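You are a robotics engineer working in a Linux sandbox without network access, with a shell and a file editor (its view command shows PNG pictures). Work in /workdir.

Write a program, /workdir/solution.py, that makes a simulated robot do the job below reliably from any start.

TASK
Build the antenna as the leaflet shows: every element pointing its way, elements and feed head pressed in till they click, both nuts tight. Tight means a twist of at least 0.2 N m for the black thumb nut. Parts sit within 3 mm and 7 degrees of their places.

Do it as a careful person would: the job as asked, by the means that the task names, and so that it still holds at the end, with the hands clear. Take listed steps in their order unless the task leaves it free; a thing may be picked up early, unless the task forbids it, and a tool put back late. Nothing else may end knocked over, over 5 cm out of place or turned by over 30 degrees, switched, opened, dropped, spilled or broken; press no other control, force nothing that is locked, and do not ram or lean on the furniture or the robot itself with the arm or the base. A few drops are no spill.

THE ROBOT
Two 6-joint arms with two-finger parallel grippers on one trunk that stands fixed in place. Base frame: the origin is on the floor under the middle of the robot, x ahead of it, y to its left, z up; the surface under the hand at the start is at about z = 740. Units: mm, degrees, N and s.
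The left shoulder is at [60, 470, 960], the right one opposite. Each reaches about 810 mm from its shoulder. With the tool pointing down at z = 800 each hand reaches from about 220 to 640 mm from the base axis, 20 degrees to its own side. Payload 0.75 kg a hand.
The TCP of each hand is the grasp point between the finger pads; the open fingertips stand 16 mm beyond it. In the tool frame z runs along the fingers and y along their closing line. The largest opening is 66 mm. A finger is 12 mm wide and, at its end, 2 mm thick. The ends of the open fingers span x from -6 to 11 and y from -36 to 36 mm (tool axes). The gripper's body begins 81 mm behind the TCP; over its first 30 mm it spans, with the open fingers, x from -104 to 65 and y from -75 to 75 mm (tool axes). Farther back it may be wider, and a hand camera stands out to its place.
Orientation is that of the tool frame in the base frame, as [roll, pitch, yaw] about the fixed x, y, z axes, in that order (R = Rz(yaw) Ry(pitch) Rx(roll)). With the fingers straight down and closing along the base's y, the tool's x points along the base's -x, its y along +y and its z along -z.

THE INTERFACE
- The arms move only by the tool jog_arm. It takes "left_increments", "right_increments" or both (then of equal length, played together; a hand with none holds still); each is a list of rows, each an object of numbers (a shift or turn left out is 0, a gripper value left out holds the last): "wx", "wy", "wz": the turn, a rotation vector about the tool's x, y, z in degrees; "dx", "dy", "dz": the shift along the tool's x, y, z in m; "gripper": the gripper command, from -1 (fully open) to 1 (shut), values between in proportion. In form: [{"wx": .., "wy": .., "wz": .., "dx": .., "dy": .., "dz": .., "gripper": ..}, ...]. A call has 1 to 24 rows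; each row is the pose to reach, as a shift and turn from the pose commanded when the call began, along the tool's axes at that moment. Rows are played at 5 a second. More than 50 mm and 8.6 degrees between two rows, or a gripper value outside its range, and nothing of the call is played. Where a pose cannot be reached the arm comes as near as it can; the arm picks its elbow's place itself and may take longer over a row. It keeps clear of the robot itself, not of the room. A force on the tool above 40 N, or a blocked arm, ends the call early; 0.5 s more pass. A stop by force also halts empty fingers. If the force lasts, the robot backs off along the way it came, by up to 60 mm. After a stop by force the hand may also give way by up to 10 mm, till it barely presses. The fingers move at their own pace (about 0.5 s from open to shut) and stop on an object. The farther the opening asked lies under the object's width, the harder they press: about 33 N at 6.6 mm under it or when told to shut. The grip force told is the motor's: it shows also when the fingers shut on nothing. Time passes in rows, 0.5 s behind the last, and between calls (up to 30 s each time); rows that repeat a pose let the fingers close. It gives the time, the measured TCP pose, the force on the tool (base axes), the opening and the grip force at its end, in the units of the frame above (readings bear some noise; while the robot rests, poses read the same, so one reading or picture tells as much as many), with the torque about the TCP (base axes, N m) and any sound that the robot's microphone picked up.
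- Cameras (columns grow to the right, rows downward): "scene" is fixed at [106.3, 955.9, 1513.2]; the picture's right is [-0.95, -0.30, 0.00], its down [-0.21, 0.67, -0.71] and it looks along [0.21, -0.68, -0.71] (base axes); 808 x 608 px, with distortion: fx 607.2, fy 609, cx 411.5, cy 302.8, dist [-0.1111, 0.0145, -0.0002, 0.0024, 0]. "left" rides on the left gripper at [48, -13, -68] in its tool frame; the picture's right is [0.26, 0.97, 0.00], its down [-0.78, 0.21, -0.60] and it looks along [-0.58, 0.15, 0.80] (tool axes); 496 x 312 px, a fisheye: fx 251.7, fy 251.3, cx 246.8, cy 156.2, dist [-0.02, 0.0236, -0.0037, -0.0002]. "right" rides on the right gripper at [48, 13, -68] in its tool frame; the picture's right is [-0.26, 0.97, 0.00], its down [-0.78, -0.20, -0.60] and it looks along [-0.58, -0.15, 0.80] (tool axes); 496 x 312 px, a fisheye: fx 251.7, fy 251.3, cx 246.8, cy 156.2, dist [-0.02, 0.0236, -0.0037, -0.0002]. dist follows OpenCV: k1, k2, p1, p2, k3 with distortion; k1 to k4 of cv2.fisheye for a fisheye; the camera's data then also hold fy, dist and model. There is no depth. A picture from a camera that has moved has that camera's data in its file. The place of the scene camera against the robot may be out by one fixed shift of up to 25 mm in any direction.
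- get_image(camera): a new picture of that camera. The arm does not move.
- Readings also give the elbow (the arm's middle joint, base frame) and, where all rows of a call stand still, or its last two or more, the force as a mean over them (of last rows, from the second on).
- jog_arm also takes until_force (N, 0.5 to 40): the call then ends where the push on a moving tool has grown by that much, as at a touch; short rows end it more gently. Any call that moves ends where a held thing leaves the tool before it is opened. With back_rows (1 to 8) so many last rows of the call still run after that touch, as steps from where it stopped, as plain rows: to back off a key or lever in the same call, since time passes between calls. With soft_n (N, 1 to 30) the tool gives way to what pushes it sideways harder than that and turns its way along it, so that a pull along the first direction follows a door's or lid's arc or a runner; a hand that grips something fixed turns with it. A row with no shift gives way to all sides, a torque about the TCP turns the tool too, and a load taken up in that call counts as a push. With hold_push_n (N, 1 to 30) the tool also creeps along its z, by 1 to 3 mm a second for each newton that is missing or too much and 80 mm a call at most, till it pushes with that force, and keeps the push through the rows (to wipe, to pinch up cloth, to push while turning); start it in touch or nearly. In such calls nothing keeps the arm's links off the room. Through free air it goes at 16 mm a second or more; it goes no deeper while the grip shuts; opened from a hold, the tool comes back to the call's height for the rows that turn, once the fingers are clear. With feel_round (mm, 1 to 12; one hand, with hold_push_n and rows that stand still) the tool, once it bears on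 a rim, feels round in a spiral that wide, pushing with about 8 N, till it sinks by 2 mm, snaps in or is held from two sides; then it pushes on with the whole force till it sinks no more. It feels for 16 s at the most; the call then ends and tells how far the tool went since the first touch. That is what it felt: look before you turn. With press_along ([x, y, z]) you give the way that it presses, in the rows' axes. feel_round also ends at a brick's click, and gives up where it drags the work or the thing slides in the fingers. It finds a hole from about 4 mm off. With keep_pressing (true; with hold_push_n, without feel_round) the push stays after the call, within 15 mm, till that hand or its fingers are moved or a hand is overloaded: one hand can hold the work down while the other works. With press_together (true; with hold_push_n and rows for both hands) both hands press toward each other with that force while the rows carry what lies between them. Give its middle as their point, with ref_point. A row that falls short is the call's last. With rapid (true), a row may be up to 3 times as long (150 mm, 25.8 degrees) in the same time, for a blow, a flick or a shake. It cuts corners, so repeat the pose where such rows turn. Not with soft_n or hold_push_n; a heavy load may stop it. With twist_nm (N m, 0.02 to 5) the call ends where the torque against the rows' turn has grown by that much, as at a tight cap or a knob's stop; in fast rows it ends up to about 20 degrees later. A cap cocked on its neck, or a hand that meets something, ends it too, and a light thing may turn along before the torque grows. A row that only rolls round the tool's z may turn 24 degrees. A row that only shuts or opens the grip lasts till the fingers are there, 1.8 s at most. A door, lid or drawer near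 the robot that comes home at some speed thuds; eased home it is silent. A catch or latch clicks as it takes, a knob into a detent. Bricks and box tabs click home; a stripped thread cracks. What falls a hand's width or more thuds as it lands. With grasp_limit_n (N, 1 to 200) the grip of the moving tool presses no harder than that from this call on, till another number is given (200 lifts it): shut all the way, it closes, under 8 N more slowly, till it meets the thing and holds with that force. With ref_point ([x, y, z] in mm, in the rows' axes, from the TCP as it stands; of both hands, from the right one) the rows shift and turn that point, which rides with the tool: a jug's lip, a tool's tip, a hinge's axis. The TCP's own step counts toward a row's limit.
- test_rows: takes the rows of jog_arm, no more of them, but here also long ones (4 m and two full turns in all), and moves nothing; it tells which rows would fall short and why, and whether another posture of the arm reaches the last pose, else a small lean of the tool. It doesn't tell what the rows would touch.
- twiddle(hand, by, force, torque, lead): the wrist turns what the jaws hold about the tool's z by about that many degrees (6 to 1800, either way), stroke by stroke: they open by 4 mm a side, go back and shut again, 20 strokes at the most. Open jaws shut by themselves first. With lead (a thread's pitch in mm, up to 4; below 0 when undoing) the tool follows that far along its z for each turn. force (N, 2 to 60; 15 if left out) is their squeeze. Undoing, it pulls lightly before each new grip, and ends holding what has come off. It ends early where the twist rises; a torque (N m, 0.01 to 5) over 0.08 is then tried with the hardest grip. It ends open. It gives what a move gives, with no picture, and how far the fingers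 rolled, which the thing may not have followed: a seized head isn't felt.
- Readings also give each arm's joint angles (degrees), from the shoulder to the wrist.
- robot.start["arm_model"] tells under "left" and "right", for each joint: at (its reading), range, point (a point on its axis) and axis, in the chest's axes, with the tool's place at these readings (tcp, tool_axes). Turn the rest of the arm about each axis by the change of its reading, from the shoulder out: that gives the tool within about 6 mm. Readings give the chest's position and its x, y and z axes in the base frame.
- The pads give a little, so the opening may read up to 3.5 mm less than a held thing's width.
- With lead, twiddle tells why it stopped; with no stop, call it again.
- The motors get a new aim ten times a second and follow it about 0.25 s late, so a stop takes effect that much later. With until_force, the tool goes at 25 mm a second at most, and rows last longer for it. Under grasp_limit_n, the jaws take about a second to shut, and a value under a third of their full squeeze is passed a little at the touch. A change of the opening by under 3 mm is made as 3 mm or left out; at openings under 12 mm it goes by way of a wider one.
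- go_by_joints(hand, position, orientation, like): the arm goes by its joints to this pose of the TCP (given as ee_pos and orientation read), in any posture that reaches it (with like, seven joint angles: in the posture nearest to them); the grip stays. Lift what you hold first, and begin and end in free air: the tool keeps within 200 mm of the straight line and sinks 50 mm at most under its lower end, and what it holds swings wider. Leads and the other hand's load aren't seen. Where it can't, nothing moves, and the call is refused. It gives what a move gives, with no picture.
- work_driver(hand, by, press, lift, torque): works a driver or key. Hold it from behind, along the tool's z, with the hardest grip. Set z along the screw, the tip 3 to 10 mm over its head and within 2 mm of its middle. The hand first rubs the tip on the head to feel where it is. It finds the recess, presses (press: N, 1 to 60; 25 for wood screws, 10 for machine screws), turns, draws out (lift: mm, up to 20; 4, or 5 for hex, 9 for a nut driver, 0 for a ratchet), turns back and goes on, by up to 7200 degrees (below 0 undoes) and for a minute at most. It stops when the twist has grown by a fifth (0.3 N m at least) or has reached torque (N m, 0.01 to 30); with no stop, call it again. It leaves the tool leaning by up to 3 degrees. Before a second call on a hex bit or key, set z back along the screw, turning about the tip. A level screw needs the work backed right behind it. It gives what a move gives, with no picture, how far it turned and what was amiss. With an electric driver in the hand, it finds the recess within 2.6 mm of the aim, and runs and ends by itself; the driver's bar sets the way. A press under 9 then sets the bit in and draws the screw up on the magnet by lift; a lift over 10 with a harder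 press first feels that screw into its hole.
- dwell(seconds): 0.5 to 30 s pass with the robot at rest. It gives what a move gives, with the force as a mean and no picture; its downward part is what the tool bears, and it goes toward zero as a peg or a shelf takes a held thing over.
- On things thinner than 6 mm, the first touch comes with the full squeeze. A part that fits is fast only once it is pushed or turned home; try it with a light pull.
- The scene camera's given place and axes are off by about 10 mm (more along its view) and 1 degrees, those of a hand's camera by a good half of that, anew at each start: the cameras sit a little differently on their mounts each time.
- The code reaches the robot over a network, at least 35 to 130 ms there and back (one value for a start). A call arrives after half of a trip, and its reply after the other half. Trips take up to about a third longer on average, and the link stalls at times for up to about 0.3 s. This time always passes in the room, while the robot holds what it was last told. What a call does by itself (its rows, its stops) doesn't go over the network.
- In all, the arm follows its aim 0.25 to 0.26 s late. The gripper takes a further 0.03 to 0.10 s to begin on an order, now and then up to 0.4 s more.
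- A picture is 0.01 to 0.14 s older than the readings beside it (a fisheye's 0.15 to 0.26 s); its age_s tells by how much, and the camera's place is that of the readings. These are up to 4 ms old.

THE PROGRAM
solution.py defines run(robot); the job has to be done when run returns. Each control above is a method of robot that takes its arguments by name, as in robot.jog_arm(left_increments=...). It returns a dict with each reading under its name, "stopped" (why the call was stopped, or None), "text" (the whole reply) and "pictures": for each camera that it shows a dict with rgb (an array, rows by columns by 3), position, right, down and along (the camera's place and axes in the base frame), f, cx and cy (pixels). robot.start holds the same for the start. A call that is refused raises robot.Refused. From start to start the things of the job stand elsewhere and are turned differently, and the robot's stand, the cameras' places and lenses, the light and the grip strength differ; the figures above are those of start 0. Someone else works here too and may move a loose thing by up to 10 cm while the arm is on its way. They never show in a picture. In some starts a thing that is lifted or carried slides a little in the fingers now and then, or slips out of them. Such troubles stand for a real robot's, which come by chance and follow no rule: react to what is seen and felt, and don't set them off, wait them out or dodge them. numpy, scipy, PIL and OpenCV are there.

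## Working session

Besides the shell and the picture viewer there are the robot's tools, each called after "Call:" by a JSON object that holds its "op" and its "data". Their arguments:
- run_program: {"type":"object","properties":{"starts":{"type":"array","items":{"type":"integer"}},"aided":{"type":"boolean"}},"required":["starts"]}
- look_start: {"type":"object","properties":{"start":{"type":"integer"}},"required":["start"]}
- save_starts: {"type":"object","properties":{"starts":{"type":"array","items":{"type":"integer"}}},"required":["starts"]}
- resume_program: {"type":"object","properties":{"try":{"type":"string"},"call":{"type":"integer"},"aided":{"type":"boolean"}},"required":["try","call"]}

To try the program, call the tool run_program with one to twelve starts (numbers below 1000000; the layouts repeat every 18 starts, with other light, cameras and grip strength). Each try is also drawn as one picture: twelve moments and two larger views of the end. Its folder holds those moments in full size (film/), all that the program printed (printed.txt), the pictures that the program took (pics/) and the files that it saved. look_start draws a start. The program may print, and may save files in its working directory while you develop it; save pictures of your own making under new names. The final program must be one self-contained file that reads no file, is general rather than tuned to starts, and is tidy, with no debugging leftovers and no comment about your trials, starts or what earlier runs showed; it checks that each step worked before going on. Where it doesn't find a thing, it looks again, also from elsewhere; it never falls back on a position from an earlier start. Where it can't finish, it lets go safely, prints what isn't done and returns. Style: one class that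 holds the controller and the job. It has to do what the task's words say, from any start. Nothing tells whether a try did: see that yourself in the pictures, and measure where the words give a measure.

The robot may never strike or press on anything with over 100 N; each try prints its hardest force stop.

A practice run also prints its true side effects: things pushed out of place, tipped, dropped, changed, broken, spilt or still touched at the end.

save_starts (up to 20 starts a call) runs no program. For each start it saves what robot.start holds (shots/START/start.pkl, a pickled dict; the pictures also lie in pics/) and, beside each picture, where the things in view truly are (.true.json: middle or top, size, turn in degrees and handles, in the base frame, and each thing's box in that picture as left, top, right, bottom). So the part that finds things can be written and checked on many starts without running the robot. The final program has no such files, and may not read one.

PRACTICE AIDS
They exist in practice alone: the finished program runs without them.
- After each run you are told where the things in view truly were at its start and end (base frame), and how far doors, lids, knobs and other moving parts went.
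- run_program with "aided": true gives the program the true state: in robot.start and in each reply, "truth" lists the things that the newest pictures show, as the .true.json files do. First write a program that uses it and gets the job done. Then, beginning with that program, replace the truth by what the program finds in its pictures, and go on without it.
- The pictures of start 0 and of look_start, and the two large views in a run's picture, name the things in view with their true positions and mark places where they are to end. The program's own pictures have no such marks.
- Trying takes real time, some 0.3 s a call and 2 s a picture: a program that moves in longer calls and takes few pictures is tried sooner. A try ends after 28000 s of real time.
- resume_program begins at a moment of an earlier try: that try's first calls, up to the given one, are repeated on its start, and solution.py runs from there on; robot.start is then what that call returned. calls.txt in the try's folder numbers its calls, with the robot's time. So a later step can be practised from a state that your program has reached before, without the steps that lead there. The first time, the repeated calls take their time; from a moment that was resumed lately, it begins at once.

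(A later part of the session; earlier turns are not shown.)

```bash
cd /workdir; cat src/d_see.py src/e_kin.py src/f_find.py
```

```text
# ---------------------------------------------------------------- pictures: fitting shapes to their edges

def project(view, points):
    """Pixels of points given in the frame of a fisheye camera."""
    radius = np.hypot(points[..., 0], points[..., 1]) + 1e-9
    angle = np.minimum(np.arctan2(radius, points[..., 2]), 1.5)
    scale = angle * np.polyval([*view.dist[::-1], 1], angle ** 2) / radius
    return points[..., :2] * scale[..., None] * view.focal + view.centre


def rays(view, pixels):
    flat = (np.asarray(pixels, float) - view.centre) / view.focal
    radius = norm(flat, axis=-1, keepdims=True) + 1e-9
    angle = radius
    for _ in range(5):
        angle = radius / np.polyval([*view.dist[::-1], 1], angle ** 2)
    return np.concatenate([flat / radius * np.sin(angle), np.cos(angle)], -1)


def sample(image, pixels):
    grid = pixels.reshape(len(pixels), -1, 2).astype(np.float32)
    values = cv2.remap(image, grid, None, cv2.INTER_LINEAR, borderMode=cv2.BORDER_REPLICATE)
    return values.reshape(pixels.shape[:-1] + image.shape[2:])


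def in_sight(view, points, screens=()):
    """Which points (camera frame) lie in the picture, clear of the fingers and of screens: (shape, pose, margin)."""
    pixels = project(view, points)
    size = np.array(view.mask.shape[::-1])
    seen = ((pixels > 3) & (pixels < size - 4)).all(1)
    column, row = np.clip(pixels.round().astype(int), 0, size - 1).T
    seen &= view.mask[row, column] > norm(points, axis=1)
    for shape, pose, margin in screens:
        local = inv(pose) @ view.pose
        ends, eye = apply(local, points), local[:3, 3]
        course = unit(ends - eye)
        near = seen & (norm(np.cross(course, shape.middle - eye), axis=1) < shape.radius + margin)
        if near.any():
            seen[near] = entry(shape, eye, (ends - .4 * course)[near], margin) > 1
    return seen


def edge_points(view, shape, pose, screens=(), pitch=3.):
    """Points on the visible edges of a shape, with their pixels and the edges' normals in the picture."""
    local = inv(view.pose) @ pose
    eye, edges = inv(local)[:3, 3], shape.edges
    front = [np.einsum('ij,ij->i', edges[:, k:k + 3], eye - edges[:, :3]) > 0 for k in (6, 9)]
    crease = front[0] & front[1] & (edges[:, 18] > 0)
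    shown = (front[0] != front[1]) | crease | (edges[:, 19] < 0)
    edges, crease = edges[shown], crease[shown]
    length = norm(project(view, apply(local, edges[:, :3])) - project(view, apply(local, edges[:, 3:6])), axis=1)
    counts = np.where(length > .8, np.clip(length / pitch, 1, 40), 0).astype(int)
    index = np.repeat(np.arange(len(edges)), counts)
    share = (np.arange(len(index)) - np.repeat(np.cumsum(counts) - counts, counts) + .5) / counts[index]
    points = edges[index, :3] + share[:, None] * (edges[index, 3:6] - edges[index, :3])
    seen = in_sight(view, apply(local, points), [(shape, pose, 0.), *screens])
    points, edges, crease = points[seen], edges[index[seen]], crease[index[seen]]
    ahead = apply(local, points)
    pixels = project(view, ahead)
    slopes = np.stack([project(view, ahead + .01 * axis) - pixels for axis in np.eye(3)], -1) / .01
    along, away = (np.einsum('nij,nj->ni', slopes, way @ local[:3, :3].T)
                   for way in (edges[:, 3:6] - edges[:, :3], edges[:, 12:15]))
    normals = unit(along[:, ::-1] * [1, -1])
    normals *= np.where((normals * away).sum(1, keepdims=True) < 0, -1, 1)
    return Record(points=points, ahead=ahead, pixels=pixels, normals=normals, crease=crease,
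                  paint=edges[:, 15:18] * ~crease[:, None], slope=np.einsum('ni,nij->nj', normals, slopes))


def response(paint, change):
    """How well a change of colour per pixel, going outward across an edge, suits the edge's paint."""
    return np.where(paint.any(-1), -(paint * change).sum(-1), .8 * norm(change, axis=-1))


def match_edges(view, found, reach):
    """Adds to edge points the offset (pixels) and the strength of the best edge within reach."""
    steps = np.arange(-reach - 1.5, reach + 1.6, .5)
    line = found.pixels[:, None] + steps[:, None] * found.normals[:, None]
    side = found.normals[:, None, ::-1] * [1, -1]
    profile = sum(sample(view.image, line + k * side) for k in (-1, 0, 1)) / 3 * view.gain
    answer = response(found.paint[:, None], (profile[:, 4:] - profile[:, :-4]) / 2)
    steps, inner = steps[3:-3], answer[:, 1:-1]
    peaks = (inner >= answer[:, :-2]) & (inner > answer[:, 2:])
    best = (peaks * np.sqrt(np.maximum(inner, 0)) * np.exp(-(steps / (reach + .5)) ** 2)).argmax(1)
    rows = np.arange(len(best))
    before, peak, after = (answer[rows, best + k] for k in range(3))
    found.offset = steps[best] + np.clip(.25 * (after - before) / (2 * peak - before - after + 1e-9), -.25, .25)
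    found.strength = np.clip(peak / .04 - .4, 0, 1) * peaks[rows, best]
    return found


def screens_before(views, points, screens):
    """Those screens that come near the lines of sight to the points."""
    points = points[::len(points) // 40 + 1]
    return [(shape, pose, margin) for shape, pose, margin in screens if any(
        entry(shape, apply(inv(pose), view.pose[:3, 3]), apply(inv(pose), points), 12.).min() < 1 for view in views)]


def fit(views, shape, guess, spread, screens=(), reaches=(5, 3, 2, 1.5), start=None, about=None):
    """The pose of a shape that suits the pictures best. spread: how far it may lie from guess along and about the axes
    of a frame (its own unless told). Gives the pose, what the pictures tell of it and the share of edge points that agree."""
    pose, local = guess if start is None else start, np.eye(4) if about is None else inv(about) @ guess
    measure = np.kron(np.eye(2), local[:3, :3])
    measure[:3, 3:] = np.radians(np.cross(local[:3, 3], local[:3, :3].T).T)
    stiffness = measure.T / np.square(spread) @ measure
    for reach in reaches:
        matches = [(view, edge_points(view, shape, pose, screens)) for view in views]
        matches = [(view, match_edges(view, found, reach)) for view, found in matches if len(found.points)]
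        if not matches:
            return Record(pose=pose, score=0., count=0, good=np.zeros(0), knowledge=np.zeros((6, 6)))
        slope = np.vstack([found.slope @ view.pose[:3, :3].T @ pose[:3, :3] for view, found in matches])
        points, offset, strength, crease = (np.concatenate([getattr(found, name) for _, found in matches])
                                            for name in ('points', 'offset', 'strength', 'crease'))
        jacobian = np.c_[slope, np.radians(np.cross(points, slope))]
        astray, step = to_step(inv(guess) @ pose), np.zeros(6)
        for width in reach * np.array([1, .6, .4, .3, .3]):
            weight = strength * np.where(crease, .5, 1) / (1 + ((offset - jacobian @ step) / width) ** 2) ** 2 / reach
            step = np.linalg.solve(jacobian.T * weight @ jacobian + stiffness, jacobian.T @ (weight * offset) - stiffness @ astray)
        pose = pose @ to_pose(step)
        good = strength * np.exp(-(offset - jacobian @ step) ** 2)
    return Record(pose=pose, good=good[~crease], count=(~crease).sum(), score=good[~crease].sum() / max((~crease).sum(), 1),
                  knowledge=jacobian.T * good ** 2 @ jacobian / 4)


def slide(view, shape, pose, reach, screens=(), step=2):
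    """Shifts the drawing of a shape over the picture. Gives the best score and the turn of the camera that it means."""
    found = edge_points(view, shape, pose, screens, 5.)
    if len(found.points) < 8:
        return 0., np.eye(4)
    keep = np.linspace(0, len(found.points) - 1, min(len(found.points), 160)).astype(int)
    ahead, normals, paint = found.ahead[keep], found.normals[keep], found.paint[keep]
    middle = unit(unit(ahead).mean(0))
    across = unit(np.cross(middle, [0, 1, .01]))
    grid = np.arange(-reach, reach + .1, step) / view.focal[0]
    turns = Rotation.from_rotvec([a * across + b * np.cross(middle, across) for a in grid for b in grid]).as_matrix()
    pixels = project(view, ahead @ turns.transpose(0, 2, 1))
    soft = cv2.GaussianBlur(view.image, (0, 0), step / 2)
    change = (sample(soft, pixels + normals) - sample(soft, pixels - normals)) * view.gain / 2
    scores = (np.tanh(response(paint, change) / .06) * np.where(paint.any(1), 1, .5)).mean(1)
    best = np.eye(4)
    best[:3, :3] = turns[scores.argmax()]
    return scores.max(), best


# ---------------------------------------------------------------- the arms

DOWN = np.diag([-1., 1., -1., 1.])
TIP = move(3.8, 0, 15.6)                    # the grip frame, midway between the fingertips, in the tool frame
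UPPER_ARM, FOREARM, HAND, BEND = 305.853, 300., 199.744, 11.227
LOWEST = np.array([-170, -95, 23, -165, 14, -170])
HIGHEST = np.array([170, 66, 170, 165, 121, 170])
SAG = np.array([0, .75, .3, 0, 0, 0])        # how far each joint rests from its aim, friction aside
FRICTION = np.array([.13, .9, .22, .08, .2, .12])   # how far each joint lags behind its aim
OPEN = 66.
# An arm's errors: joint offsets, give of the wrist joints under the hand's weight, the camera's seat.
USUAL_ERRORS = np.r_[0, -.2, -.15, 0, 0, 0, 0, -.3, 1.2, np.zeros(6)]
ERROR_SPREAD = np.r_[.9, .6, .6, 2, 1.6, 2.7, .3, .4, .3, [.3] * 3, [.2] * 3]


def links(side, joints):
    """The frames of the six joints (each turns about its own z or y) and of the tool."""
    joints = np.moveaxis(joints, -1, 0)
    frames = [move(60, 470 * side, 960) @ turn('z', joints[0])]
    frames.append(frames[-1] @ turn('y', joints[1] + BEND))
    frames.append(frames[-1] @ move(z=UPPER_ARM) @ turn('y', joints[2] - BEND))
    frames.append(frames[-1] @ move(z=FOREARM) @ turn('z', joints[3]))
    frames.append(frames[-1] @ turn('y', joints[4]))
    frames.append(frames[-1] @ turn('z', joints[5]))
    return frames + [frames[-1] @ move(z=HAND)]


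def solve_joints(side, tool):
    """The joint angles for a pose of the tool, elbow up; out of reach, those of the stretched arm."""
    x, y, z = np.moveaxis(tool[..., :3, 3] - HAND * tool[..., :3, 2] - (60, 470 * side, 960), -1, 0)
    cosine = (x * x + y * y + z * z - UPPER_ARM ** 2 - FOREARM ** 2) / (2 * UPPER_ARM * FOREARM)
    elbow = np.arccos(np.clip(cosine, -1, 1))
    shoulder = np.arctan2(np.hypot(x, y), z) - np.arctan2(FOREARM * np.sin(elbow), UPPER_ARM + FOREARM * np.cos(elbow))
    waist, shoulder, elbow = np.degrees([np.arctan2(y, x), shoulder, elbow])
    rest = np.moveaxis(turn('y', -shoulder - elbow) @ turn('z', -waist) @ tool, (-2, -1), (0, 1))
    wrist = np.arctan2([rest[1, 2], np.hypot(rest[0, 2], rest[1, 2]), rest[2, 1]], [rest[0, 2], rest[2, 2], -rest[2, 0]])
    return np.stack([waist, shoulder - BEND, elbow + BEND, *np.degrees(wrist)], -1)


def leeway(joints):
    """How far the joints are from the nearest of their limits."""
    return np.minimum(joints - LOWEST, HIGHEST - joints).min(-1)


def joint_path(side, stations, pace):
    """Joint angles that lead through the stations, in steps that move the fingertips by about pace."""
    path = [np.array(stations[:1])]
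    for a, b in zip(stations, stations[1:]):
        poses = links(side, np.linspace(a, b, 9))[-1] @ TIP
        far, turned = gap(poses[:-1], poses[1:])
        path.append(np.linspace(a, b, int(8 * np.maximum(far, 5 * turned).max() / pace) + 2)[1:])
    return np.vstack(path)


def joint_errors(side, joints, errors):
    """What has to be added to the readings of the joints to get their true angles."""
    frames = links(side, joints)
    lever = apply(frames[5], [-44, -3, 100]) - frames[3][..., :3, 3]
    torques = [.0069 * (lever[..., 0] * link[..., 1, axis] - lever[..., 1] * link[..., 0, axis])
               for link, axis in zip(frames[3:], (2, 1, 2))]
    return errors[:6] + np.stack([0 * torques[0]] * 3 + torques, -1) * np.r_[0, 0, 0, errors[6:9]]


def grip_pose(side, readings, errors):
    return links(side, readings + joint_errors(side, readings, errors))[-1] @ TIP


def calibrate(arms, boom):
    """Finds the arms' errors and the lower boom's place from all sightings of that boom."""
    def misfit(values):
        pose = move(*values[:2], BOOM_TOP) @ turn('z', values[2])
        rows = [values[2:3]]
        for arm, errors in zip(arms, values[3:].reshape(2, -1)):
            rows.append((errors - USUAL_ERRORS) / ERROR_SPREAD)
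            if arm.sightings:
                readings, seen, root = map(np.array, zip(*arm.sightings))
                cameras = grip_pose(arm.side, readings, errors) @ to_pose(errors[9:]) @ arm.mount
                off = np.einsum('nij,nj->ni', root, to_step(inv(cameras @ seen) @ pose))
                size = (off ** 2).sum(1, keepdims=True) / 30 + 1e-9
                rows.append((off * np.sqrt(np.log1p(size) / size)).ravel())
        return np.concatenate(rows)
    values = np.r_[to_step(boom)[[0, 1, 5]], arms[0].errors, arms[1].errors]
    values = least_squares(misfit, values, x_scale='jac', max_nfev=15).x
    arms[0].errors, arms[1].errors = values[3:].reshape(2, -1)
    return move(*values[:2], BOOM_TOP) @ turn('z', values[2])


# ---------------------------------------------------------------- pictures: finding things

BRIGHTNESS = {'metal': 1.15, 'white': 1.4, 'bright white': 2.1}


def make_view(picture):
    """gain makes the bench top's colour (1, 1, 1); mask holds the depth from which each pixel is hidden."""
    image = picture['rgb'].astype(np.float32)
    return Record(image=image, dist=np.array(picture['dist']), focal=np.array([picture['f'], picture['fy']]),
                  centre=np.array([picture['cx'], picture['cy']]), gain=1 / np.median(image[:70].reshape(-1, 3), 0),
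                  mask=np.full(image.shape[:2], 1e9, np.float32))


def find_mount(view, width):
    """The camera's true seat in the grip frame, from a view of the open fingers posed at its nominal seat."""
    fingers, camera, tries = finger_outline(width), view.pose, []
    for depth in range(-18, 19, 6):
        point = camera[:3, 2] * depth
        swing = slide(view, fingers, move(*point), 60, step=3)[1]
        start = move(*apply(camera @ swing @ inv(camera), point))
        tries.append(fit([view], fingers, np.eye(4), [6, 6, 6, .3, .3, .3], start=start, reaches=(8, 5, 3, 2)))
    best = max(tries, key=lambda result: result.score)
    return inv(best.pose) @ camera, best.score


def finger_mask(view, mount, width):
    """The depth at which each line of sight of a hand's camera meets that hand's fingers."""
    height, breadth = view.mask.shape
    pixels = np.stack(np.meshgrid(np.arange(0, breadth, 2), np.arange(0, height, 2)), -1).reshape(-1, 2) + .5
    fingers = make_shape([(finger_solid(side, width, depths), 'black') for side in (1, -1) for depths in ((0, 53), (53, 63, 80))],
                         spacing=50)
    depth = 1e3 * entry(fingers, mount[:3, 3], apply(mount, rays(view, pixels) * 1e3), .6)
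    depth = cv2.erode(depth.reshape(height // 2, -1).astype(np.float32), np.ones((3, 3)))
    return cv2.resize(depth, (breadth, height), interpolation=cv2.INTER_NEAREST)


def painted(view, paint, colours):
    """Which of these colours of a view may be the given paint."""
    grey = (colours * view.gain * [.88, 1, 1.14]).astype(np.float32)
    hue, saturation, value = np.moveaxis(cv2.cvtColor(grey.reshape(-1, 1, 3), cv2.COLOR_RGB2HSV).reshape(grey.shape), -1, 0)
    if paint in BRIGHTNESS:
        return (saturation < .2) & (value > BRIGHTNESS[paint])
    if paint == 'black':
        return value < .68
    window, least = dict(green=(35, .27), blue=(18, .42), purple=(25, .27), wood=(14, .17)).get(paint, (13, .3))
    return (abs(wrap(hue - HUES[paint])) < window) & (saturation > least) & (value > .45)


def blobs(view, paint, screens=()):
    """The lines of sight to the patches of a paint that lie beside the screens, and the angles (radians) that they span."""
    area = (painted(view, paint, view.image) & (view.mask > 1e3)).astype(np.uint8)
    rows, columns = np.nonzero(area)
    area[rows, columns] = in_sight(view, rays(view, np.c_[columns, rows]) * 900, screens)
    if paint not in HUES:
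        area = cv2.morphologyEx(area, cv2.MORPH_OPEN, cv2.getStructuringElement(cv2.MORPH_ELLIPSE, (7, 7)))
    _, _, stats, middles = cv2.connectedComponentsWithStats(area)
    keep = stats[1:, 4] > 4
    return rays(view, middles[1:][keep]) @ view.pose[:3, :3].T, np.sqrt(stats[1:, 4][keep]) / view.focal[0]


def at_height(eye, courses, height):
    return eye + courses * (height - eye[..., 2:]) / np.minimum(courses[..., 2:], -1e-3)


def band_pose(views, height, wanted, screens=()):
    """The level pose of a boom that explains most patches of the bands' colours, and how many of its bands show."""
    points, colours = [np.zeros((0, 3))], []
    for view, (index, colour) in itertools.product(views, enumerate(COLOURS)):
        found = at_height(view.pose[:3, 3], blobs(view, colour, screens)[0], height - 3)
        found = found[abs(found[:, 0] - 450) < 350]
        points.append(found)
        colours += [index] * len(found)
    points, colours = np.vstack(points)[:, :2], np.array(colours, int)
    few = np.unique(np.c_[(points / 8).round(), colours], axis=0, return_index=True)[1]
    first, second = (index.ravel() for index in np.meshgrid(few, few))
    course, best = points[first] - points[second], (0., np.eye(4))
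    for a, b in itertools.combinations(range(len(BANDS)), 2):
        span = BANDS[a, 1] - BANDS[b, 1]
        pairs = (colours[first] == a // 2) & (colours[second] == b // 2) & (abs(norm(course, axis=1) - span) < 6)
        poses = (move(*points[first[pairs]].T, height) @ turn('z', np.degrees(np.arctan2(*(course[pairs] * [-1, 1]).T)))
                 @ move(*-BANDS[a]))
        poses = poses[wanted(poses)]
        if span > 80 and len(poses):
            bands = apply(poses, BANDS)[..., :2]
            scores = sum(np.exp(-(norm(bands[:, k, None] - points[colours == k // 2], axis=-1).min(1, initial=99) / 6) ** 2)
                         for k in range(len(BANDS)))
            best = max(best, (scores.max(), poses[scores.argmax()]), key=lambda pair: pair[0])
    return best[::-1]


def plan_view(views, area, height, screens):
    """The directions of the edges in a map of the bench at one height, with cells of 2 mm."""
    cells = np.stack(np.meshgrid(np.arange(*area[0], 2.), np.arange(*area[1], 2.), height, indexing='ij'), -1)[:, :, 0]
    total, weights = 0, 1e-30
    for view in views:
        ahead = apply(inv(view.pose), cells.reshape(-1, 3))
        weight = in_sight(view, ahead, screens) * (100 * (view.pose[2, 3] - height) / (ahead ** 2).sum(1)) ** 6
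        weight = weight.reshape(cells.shape[:2] + (1,))
        total = total + weight * view.gain * sample(view.image, project(view, ahead.reshape(cells.shape)))
        weights = weights + weight
    known = cv2.erode((weights > 1e-20).astype(np.uint8), np.ones((7, 7)))[..., None]
    return Record(cells=cells, slopes=np.gradient(cv2.GaussianBlur(total / weights, (0, 0), .8), axis=(0, 1)) * known)


def outline_poses(plan, shape, yaws, count):
    """The level poses at which the edges of a shape at its height zero suit a map best."""
    edges = shape.edges[(abs(shape.edges[:, [2, 5]]).max(1) < .1) & (shape.edges[:, 19] >= 0)]
    points = np.vstack([np.linspace(edge[[0, 1, 2, 12, 13, 14]], edge[[3, 4, 5, 12, 13, 14]],
                                    2 + int(norm(edge[:3] - edge[3:6]) / 2)) for edge in edges])
    slopes = [slope @ -edges[0, 15:18] for slope in plan.slopes]
    slopes = (slopes / (np.hypot(*slopes) + .04)).astype(np.float32)
    size, scores = int(shape.radius / 2) + 2, []
    for yaw in yaws:
        cells = tuple((apply(turn('z', yaw), points[:, :3])[:, :2] / 2).round().astype(int).T + size)
        kernels = np.zeros((2, 2 * size + 1, 2 * size + 1), np.float32)
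        for kernel, normals in zip(kernels, unit(apply(turn('z', yaw), points[:, 3:])[:, :2]).T):
            np.add.at(kernel, cells, normals / len(points))
        scores.append(sum(cv2.filter2D(slope, -1, kernel, borderType=cv2.BORDER_CONSTANT)
                          for slope, kernel in zip(slopes, kernels)))
    turns, scores, poses = np.argmax(scores, 0), np.max(scores, 0), []
    for _ in range(count):
        cell = np.unravel_index(scores.argmax(), scores.shape)
        poses.append(move(*plan.cells[cell]) @ turn('z', yaws[turns[cell]]))
        scores[norm(plan.cells - plan.cells[cell], axis=-1) < 20] = -1
    return poses


def meeting_points(views, paint, screens, wanted):
    """Where lines of sight to patches of a paint meet; with a single view, where they reach the bench."""
    found = [(view.pose[:3, 3], course, span, index) for index, view in enumerate(views)
             for course, span in zip(*blobs(view, paint, screens))]
    if not found:
        return []
    eyes, courses, spans, owners = map(np.array, zip(*found))
    heights = TABLE + np.r_[9, 6:62:3]
    points = np.stack([at_height(eyes, courses, height) for height in heights], 1)
    size = spans[:, None] * norm(points - eyes[:, None], axis=-1)
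    ray, level = np.nonzero((size > 13) & (size < 42) & wanted(points))
    points, used = points[ray, level], np.unique(ray)
    if not len(used):
        return []
    agree = np.exp(-(norm(np.cross(points[:, None] - eyes[used], courses[used]), axis=-1) / 5) ** 2)
    result = []
    while len(result) < 12:
        support = sum(agree[:, owners[used] == owner].max(1) for owner in set(owners[used]))
        best = (support * np.where(level == 0, 1, .85)).argmax()
        if support[best] < min(1.4, .9 * len(views)):
            break
        result.append(points[best])
        taken = agree[best] > .1
        agree[:, taken] = 0
        agree[np.isin(ray, used[taken])] = 0
    return result


def nearest_views(views, point, screens, count):
    seeing = [view for view in views if in_sight(view, apply(inv(view.pose), [point]), screens)[0]]
    return sorted(seeing, key=lambda view: norm(view.pose[:3, 3] - point))[:count]


def paint_share(views, points, paint, screens):
    """For each point, the share of the views seeing it that show the paint there."""
    hits, seen = .1, .25
    for view in views:
        ahead = apply(inv(view.pose), points.reshape(-1, 3))
        visible = in_sight(view, ahead, screens)
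        hits = hits + (visible & painted(view, paint, sample(view.image, project(view, ahead))))
        seen = seen + visible
    return (hits / seen).reshape(points.shape[:-1])


def rod_poses(views, thing, hub, screens):
    """Poses of an element with its hub at a point, one for each way that its peg may point."""
    end = thing.shape.corners[:, 0].max()
    poses = (move(*hub) @ turn('z', np.arange(0, 360, 2.))[:, None] @ turn('y', np.arange(-12, 33, 3.))).reshape(-1, 4, 4)
    poses = poses[apply(poses, [end, 0, 0])[:, 2] > TABLE - 2]
    rod = paint_share(views, apply(poses, np.linspace([18, 0, 0], [end - 17, 0, 0], 4)), 'metal', screens)
    cap = paint_share(views, apply(poses, [end - 6, 0, 0]), thing.paint, screens)
    return poses[(rod.mean(1) + cap).argmax()] @ turn('x', np.arange(0, 360, 45.))


def merit(result):
    """Counts the edges that a fit explains against those that it leaves unexplained."""
    return (result.good - .45).sum()


def best_fit(views, shape, guesses, spread, screens, reach=4):
    """The best fit from any of the guesses that keeps above the bench."""
    screens = screens_before(views, apply(guesses[0], shape.cloud), screens)
    tries = [fit(views, shape, guess, spread, screens, (reach, reach / 2)) for guess in guesses if headroom(shape, guess) > -9]
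    tries = [fit(views, shape, result.pose, spread, screens, (3, 2, 1.5)) for result in sorted(tries, key=merit)[-4:]]
    return max((result for result in tries if result.count > 8 and headroom(shape, result.pose) > -6), key=merit,
               default=Record(pose=guesses[0], score=0., count=0))


def find_part(views, thing, point, screens):
    """The best fit of a small part around a point."""
    views = nearest_views(views, point, screens, 4)
    if views and thing.kind == 'element':
        guesses = rod_poses(views, thing, point, screens)
    else:
        square_sided = thing.kind == 'feed head'
        upright = turn('z', np.arange(0, 90 if square_sided else 1, 18.))
        lying = turn('z', np.arange(0, 360 if square_sided else 180, 20.)) @ turn('x', 90)
        guesses = move(*point) @ np.concatenate([upright, lying] + [upright @ turn('x', 180)] * square_sided)
    return best_fit(views, thing.shape, guesses, [5, 5, 5, 8, 8, 8], screens)
```

```bash
cd /workdir; cat src/g_plan.py src/h_ctl.py
```

```text
# ---------------------------------------------------------------- planning: room, grasps and routes from hand to hand

SHUT = 0.
STANDOFF = 40.
HOPELESS = 70.                              # the cost from which a way is not worth trying
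GAPE = 9.                                   # by how much the fingers open beyond what they are to take


@functools.lru_cache(maxsize=None)
def hand_shape(side, width):
    """Fingers, rail, motor, camera and wrist; all but the fingers with some room to spare."""
    body = [box((-33, 25), (-78, 78), (-133, -84)), box((-111, -30), (-25, 25), (-163, -94)),
            box((33, 65), (-17 - 13 * side, 17 - 13 * side), (-111, -75)), box((-45, 45), (-36, 36), (-260, -125))]
    fingers = [finger_solid(k, width, (0, 53, 63, 80)) for k in (1, -1)]
    return make_shape([(corners, 'black') for corners in fingers + body], spacing=6.)


def clearance(shape, pose, points, limit=16.):
    """How far a shape at a pose keeps from the points, up to a limit."""
    local = (points - pose[:3, 3]) @ pose[:3, :3]
    local = local[((local > shape.bounds[:, 0].min(0) - limit) & (local < shape.bounds[:, 1].max(0) + limit)).all(1)]
    for planes, (low, high) in zip(shape.planes, shape.bounds):
        near = local[((local > low - limit) & (local < high + limit)).all(1)]
        limit = min(limit, (near @ planes[:, :3].T + planes[:, 3]).max(1).min(initial=limit))
        limit = max(limit, -4.)
        if limit < 0:
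            break
    return limit


def headroom(shape, poses):
    """How far a shape keeps above the bench top."""
    return (poses[..., 2, :3] @ shape.corners.T).min(-1) + poses[..., 2, 3] - TABLE


def crowding(room, least, enough):
    """The cost of having so little room."""
    return np.where(room < least, np.inf, 6 * np.clip((enough - room) / (enough - least), 0, 1) ** 2)


def strain(side, poses):
    """The cost of having the fingertips at these poses, for the nearness of the joints to their limits."""
    return crowding(leeway(solve_joints(side, poses @ inv(TIP))), 2, 18)


def lean(poses):
    return angle_between(poses[..., :3, 2], (0, 0, -1))


def pinches(frames, width, pitches, depths, cost, firm=False, passing=False):
    """Grasps that close along the y of one of the frames. depths: how far the tips pass its origin, and what that costs.
    A firm grasp will do to mount the part, a passing one to hold it between two others."""
    rows = [(pose @ turn('y', pitch) @ turn('z', flip) @ move(z=depth), width, cost + extra + min(abs(pitch), 60) / 30,
             firm and abs(pitch) <= 45, passing and pitch % 30 == 0 and not extra)
            for pose, pitch, flip, (depth, extra) in itertools.product(frames, pitches, (0, 180), depths.items())]
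    return np.array(rows, [('pose', float, (4, 4)), ('width', float), ('cost', float), ('firm', bool), ('passing', bool)])


def make_grasps(kind, shape):
    all_round, slanted = range(-180, 180, 15), range(-45, 46, 15)
    if kind == 'element':
        sets = [pinches([DOWN], 17.6, all_round, {3: 0, 0: 1, -2: 3}, 0, firm=True)]
        for along, pitch in itertools.product((21, 31, 42, 54, 70, 90, 115, 140), slanted):
            if along < shape.corners[:, 0].max() - 4:
                corner, frames = 4.9 * abs(np.sin(np.radians(pitch))), move(along) @ turn('x', np.arange(0, 360, 15)) @ DOWN
                depths = {(past - corner) / np.cos(np.radians(pitch)): cost for past, cost in ((8, 0), (5, .3), (3.8, 1), (2.7, 2.5))}
                sets.append(pinches(frames, 7, [pitch], depths, 1 + abs(along - 42) / 20, passing=along <= 70))
    elif kind == 'feed head':
        sides = turn('z', np.array([0, 90])) @ DOWN
        sets = [pinches(sides, 22, all_round, {4: 0, 0: 1, -3: 2}, 0, firm=True, passing=True),
                pinches(move(z=-20) @ sides, 7.4, all_round, {3: 0}, 2, passing=True)]
    elif kind == 'upper boom':
        sets = [pinches([move(0, -174 - off, -10) @ turn('y', roll) @ turn('z', 90) @ DOWN], 20, slanted, {6: 0, 3: 1},
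                        abs(off) / 10, firm=roll == 0 and abs(off) <= 30, passing=abs(off) <= 30)
                for off in (0, -15, 15, -30, 30, -50, 50, -80, 80, -120, 120, -160, 160) for roll in (0, 90, 180, 270)]
    else:
        sides = turn('z', np.arange(0, 180, 15)) @ DOWN
        ends = [sides] + [turn('x', 180) @ sides] * (kind == 'spacer')
        width = 2 * shape.corners[:, 0].max()
        sets = [pinches(np.concatenate(ends), width, slanted, {4: 0, 1: 1, -2: 3}, 0, firm=True, passing=True),
                pinches(sides, width, (-120, -105, -90, -75, -60, 60, 75, 90, 105, 120, 150, 180, -150), {4: 0, 1: 1}, 1)]
    return np.concatenate(sets)


def attitudes(kind, shape):
    """The turns of a part that leave it the same, that leave it looking nearly the same, and in which it lies at rest."""
    quarters, spins, plain = np.arange(0, 360, 90), turn('z', np.arange(0, 360, 15)), np.eye(4)[None]
    if kind == 'element':
        rolls = turn('x', quarters)
        return plain, rolls, turn('y', np.degrees(4.3 / shape.corners[:, 0].max())) @ rolls[1:]
    if kind == 'upper boom':
        rolls = move(z=-10) @ turn('y', quarters) @ move(z=10)
        return plain, rolls, rolls
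    if kind == 'feed head':
        faces = np.concatenate([turn('x', quarters), turn('y', quarters[1::2])])
        return turn('z', quarters), faces, faces[1:]
    return np.concatenate([spins] + [spins @ turn('x', 180)] * (kind == 'spacer')), plain, plain


def cheapest(costs, extra, patience=400):
    """The least sum of a cost and of extra(its index), which is worked out only where it matters; and that index."""
    best = np.inf, None
    for index in np.argsort(costs)[:patience]:
        if not costs[index] < best[0] - .3:
            break
        best = min(best, (costs[index] + extra(index), index), key=lambda pair: pair[0])
    return best


def cheapest_chain(nodes, edges, check_node, check_edge, bound, patience=1500):
    """The cheapest way through layers of nodes with matrices of edges between them. The checks give further costs."""
    checked, best = set(), (bound, None)
    for _ in range(patience):
        totals, back = nodes[0], []
        for edge, node in zip(edges, nodes[1:]):
            sums = totals[:, None] + edge
            back.append(sums.argmin(0))
            totals = sums[back[-1], np.arange(len(node))] + node
        chain = [totals.argmin()]
        total = totals[chain[0]]
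        if not total < best[0] - 1:
            break
        for pointers in back[::-1]:
            chain.insert(0, pointers[chain[0]])
        for item in [*enumerate(chain), *zip(itertools.count(), chain, chain[1:])]:
            if item not in checked and total < best[0]:
                checked.add(item)
                costs, check = (nodes, check_node) if len(item) == 2 else (edges, check_edge)
                extra = check(*item)
                costs[item[0]][item[1:]] += extra
                total += extra
        if total < best[0]:
            best = total, chain
    return best


def meeting_poses(left, right):
    """Poses of a part at which two hands with these grasps might meet in front of the robot, and their costs."""
    x, y, z, yaw, pitch, roll = (axis.ravel() for axis in np.meshgrid(
        (350, 410), (0, 70), TABLE + np.array([150, 190]), (0, -30, 30), (0, 30), (0, -25, 25)))
    down = unit(left[:3, 2] + right[:3, 2])
    across = frame((left[:3, 3] + right[:3, 3]) / 2, down, np.cross(left[:3, 2], right[:3, 2]))
    poses = move(x, y, z) @ turn('z', yaw) @ turn('y', -pitch) @ turn('x', roll) @ turn('x', 180) @ inv(across)
    return poses, (x - 350) / 200 + (z - TABLE - 150) / 40 + (abs(yaw) + pitch + abs(roll)) / 100


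def passing_costs(held, wanted):
    """A first estimate of the costs of passing a part from each of some grasps to each of others."""
    angle = angle_between(held[:, None, :3, 2], wanted[:, :3, 2])
    apart = norm(held[:, None, :3, 3] - wanted[:, :3, 3], axis=-1)
    crossed = abs(held[:, :3, 1] @ wanted[:, :3, 1].T) < .3
    return np.where((angle > 65) & (angle < 150) & ((apart > 14) | crossed), abs(angle - 100) / 30, np.inf)

class Antenna:
    """The controller and the job. A step that goes wrong raises RuntimeError, and the job takes it up again."""

    def __init__(self, robot):
        self.robot = robot
        self.arms = [Record(name=name, side=side, errors=USUAL_ERRORS, sightings=[], lead=np.zeros(6), masks={},
                            gain=None, load=None, parked=False) for name, side in (('left', 1), ('right', -1))]
        self.things, self.dice = [], np.random.default_rng(0)
        self.add('shoulders', shoulders(), 'black', np.eye(4))
        self.boom = self.add('lower boom', lower_boom(), 'many')
        for colour in COLOURS:
            self.add_parts('element', colour, element(colour), 2)
        self.add_parts('spacer', 'brass', collar(10, 20, 'brass'))
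        self.add_parts('spacer', 'white', collar(10, 20, 'white'))
        self.add_parts('upper boom', 'many', upper_boom())
        self.add_parts('nut', 'black', collar(12.8, NUT_HEIGHT, 'black'), 2)
        self.add_parts('feed head', 'white', feed_head())
        self.read(robot.start)
        for arm in self.arms:
            picture = robot.start['pictures'][arm.name]
            arm.mount = inv(arm.tool @ TIP) @ frame(picture['position'], picture['along'], picture['right'])

    def add(self, kind, shape, paint, pose=None, loose=False, **more):
        self.things.append(Record(number=len(self.things), kind=kind, shape=shape, paint=paint, pose=pose, loose=loose, **more))
        return self.things[-1]

    def add_parts(self, kind, paint, shape, count=1):
        same, alike, resting = attitudes(kind, shape)
        grasps = make_grasps(kind, shape)
        for _ in range(count):
            self.add(kind, shape, paint, loose=True, same=same, alike=alike, resting=resting, grasps=grasps, last_seen=None)

    def other(self, arm):
        return self.arms[arm is self.arms[0]]

    def holder(self, thing):
        return next((arm for arm in self.arms if arm.load is thing), None)

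    # ------------------------------------------------------------ moving

    def read(self, reply):
        self.reply = reply
        for arm in self.arms:
            arm.tool = move(*reply[arm.name + '_ee_pos'])
            arm.tool[:3, :3] = Rotation.from_euler('xyz', reply[arm.name + '_orientation'], degrees=True).as_matrix()
            arm.opening = reply[arm.name + '_gripper_width']
            self.take_readings(arm, solve_joints(arm.side, arm.tool))
        return reply

    @staticmethod
    def take_readings(arm, readings):
        arm.readings = readings
        arm.joints = readings + joint_errors(arm.side, readings, arm.errors)
        arm.pose = links(arm.side, arm.joints)[-1] @ TIP
        if arm.load:
            arm.load.pose = arm.pose @ inv(arm.grasp['pose'])

    def jog(self, arm, steps, opening=None, **options):
        """Plays steps (mm and degrees) from the commanded pose of the tool."""
        rows = [dict(zip(('dx', 'dy', 'dz', 'wx', 'wy', 'wz'), (step * [.001, .001, .001, 1, 1, 1]).tolist()))
                for step in np.asarray(steps, float)]
        if opening is not None:
            rows = [dict(row, gripper=float(np.clip(1 - 2 * opening / OPEN, -1, 1))) for row in rows]
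        return self.read(self.robot.jog_arm(**{arm.name + '_increments': rows}, **options))

    def follow(self, arm, path, opening=None, extra=0.):
        """Leads the joints through true angles, one set a row, aiming each ahead by as much as friction holds it back."""
        reached, lead, aims = arm.readings, arm.lead, [arm.readings + arm.lead]
        for target in path - joint_errors(arm.side, path, arm.errors):
            moving = abs(target - reached) > .02
            lead, reached = np.where(moving, np.sign(target - reached) * FRICTION, lead), np.where(moving, target, reached)
            aims.append(reached + lead * (1 + extra))
        poses = links(arm.side, aims - SAG)[-1]
        far, turned = gap(poses[:-1], poses[1:])
        counts = np.maximum(far / 44, turned / 7.8).astype(int) + 1
        aims = np.vstack([aims[0], *[np.linspace(a, b, n + 1)[1:] for a, b, n in zip(aims, aims[1:], counts)], aims[-1]])
        poses = links(arm.side, aims - SAG)[-1]
        for first in range(0, len(poses) - 1, 24):
            stopped = self.jog(arm, to_step(inv(poses[first]) @ poses[first + 1:first + 25]), opening)['stopped']
            if stopped:
                arm.lead = np.zeros(6)
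                raise RuntimeError(f'the {arm.name} arm was stopped: {stopped}')
        arm.lead = lead

    def line(self, arm, goal, opening=None, pace=12.):
        """Moves the fingertips straight to a pose, easing in."""
        far, turned = gap(arm.pose, goal)
        shares = np.linspace(0, 1, int(max(far / pace, turned / 4) + 2.5))[1:]
        path = solve_joints(arm.side, between(arm.pose, goal, np.sin(shares * np.pi / 2)) @ inv(TIP))
        if leeway(path).min() < -4:
            raise RuntimeError(f'the {arm.name} arm cannot reach that far')
        self.follow(arm, path, opening)

    def settle(self, arm, goal, tolerances, point=(0, 0, 0)):
        """Nudges the joints until a point that rides with the hand is where it is when the hand is at the goal.
        tolerances: along and about the room's axes. Joints that need not turn back for it do most of the work."""
        stuck = np.zeros(6)
        for _ in range(14):
            poses = links(arm.side, arm.joints + np.r_[np.zeros((1, 6)), np.eye(6) / 10])[-1] @ TIP
            errors = np.c_[apply(poses, point) - apply(goal, point), to_step(poses @ inv(goal))[:, 3:]] / tolerances
            if abs(errors[0]).max() < 1:
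                return True
            slopes, effort = (errors[1:] - errors[0]).T * 10, np.full(6, .5)
            for _ in range(2):
                change = -np.linalg.solve(slopes.T @ slopes + np.diag(effort), slopes.T @ errors[0])
                effort = np.where(change * arm.lead < 0, 40 * FRICTION, .5)
            change = np.where(abs(change) * norm(slopes, axis=0) > .25, .85 * change, 0)
            before = arm.joints
            self.follow(arm, (arm.joints + change)[None], extra=.35 * (stuck * change > 0))
            stuck = np.where((arm.joints - before) * change < .25 * change ** 2, change, 0)
        return False

    def sweep(self, arm, stations, opening=None, pace=32.):
        """Moves by the joints through stations of true angles."""
        path = joint_path(arm.side, [arm.joints, *stations], pace)
        self.follow(arm, np.vstack([path[1:-1], path[-1] + (path[-2] - path[-1]) * np.array([[.45], [.15], [0]])]), opening)


    def surroundings(self, arm, *apart, hands=True):
        """Points on all that an arm has to keep clear of."""
        other = self.other(arm)
        bodies = [(thing.shape, thing.pose) for thing in self.things
                  if thing.pose is not None and thing is not arm.load and thing not in apart]
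        bodies += [(hand_shape(other.side, round(other.opening)), other.pose)] * hands
        return np.vstack([apply(pose, shape.cloud) for shape, pose in bodies])

    @staticmethod
    def room(arm, pose, points, opening=None):
        """How far a hand at a pose, and what it holds, keep from the points and from the bench."""
        bodies = [(hand_shape(arm.side, round(opening or arm.opening)), pose)]
        if arm.load:
            bodies.append((arm.load.shape, pose @ inv(arm.grasp['pose'])))
        return min(min(clearance(shape, place, points), headroom(shape, place)) for shape, place in bodies)

    def travel(self, arm, goal, opening=None):
        """Moves by the joints to a pose, round whatever is in the way."""
        def joints_at(pose):
            return np.clip(solve_joints(arm.side, pose @ inv(TIP)), LOWEST + 1, HIGHEST - 1)

        def trouble(index):
            poses = links(arm.side, joint_path(arm.side, [arm.joints, *ways[index]], 14))[-1] @ TIP
            steps = np.arange(len(poses))
            needed = np.minimum(15, np.minimum(ends[0] - 2 + 3 * steps, ends[1] - 2 + 3 * steps[::-1]))
            cost = 0.
            for step in np.argsort(poses[:, 2, 3]):
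                cost += max(0, needed[step] - self.room(arm, poses[step], points, widest)) ** 2 / 4
                if cost > 60:
                    return np.inf
            return cost

        points, widest, end = self.surroundings(arm), max(arm.opening, opening or 0), joints_at(goal)
        ends = [self.room(arm, pose, points, widest) for pose in (arm.pose, goal)]
        ways = [[end]]
        for heights in itertools.product((0, 40, 100, 170), repeat=2):
            lifted = [joints_at(move(z=height) @ pose) for height, pose in zip(heights, (arm.pose, goal))]
            for x, z in ((0, 0), (380, 950), (420, 1030)):
                middle = links(arm.side, (lifted[0] + lifted[1]) / 2)[-1] @ TIP
                ways.append(lifted[:1] + [joints_at(placed(middle, (x, middle[1, 3], z)))] * (x > 0) + lifted[1:] + [end])
        lengths = np.array([norm(np.diff([arm.joints, *way], axis=0), axis=1).sum() / 25 for way in ways])
        index = cheapest(lengths, trouble)[1]
        if index is None:
            raise RuntimeError(f'the {arm.name} arm finds no free way')
        arm.parked = False
        self.sweep(arm, ways[index], opening)

    def park(self, arm):
        if not arm.parked:
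            self.travel(arm, move(280, 540 * arm.side, 1000) @ DOWN)
            arm.parked = True

    def set_fingers(self, arm, opening):
        self.jog(arm, np.zeros((3, 6)), opening)
```

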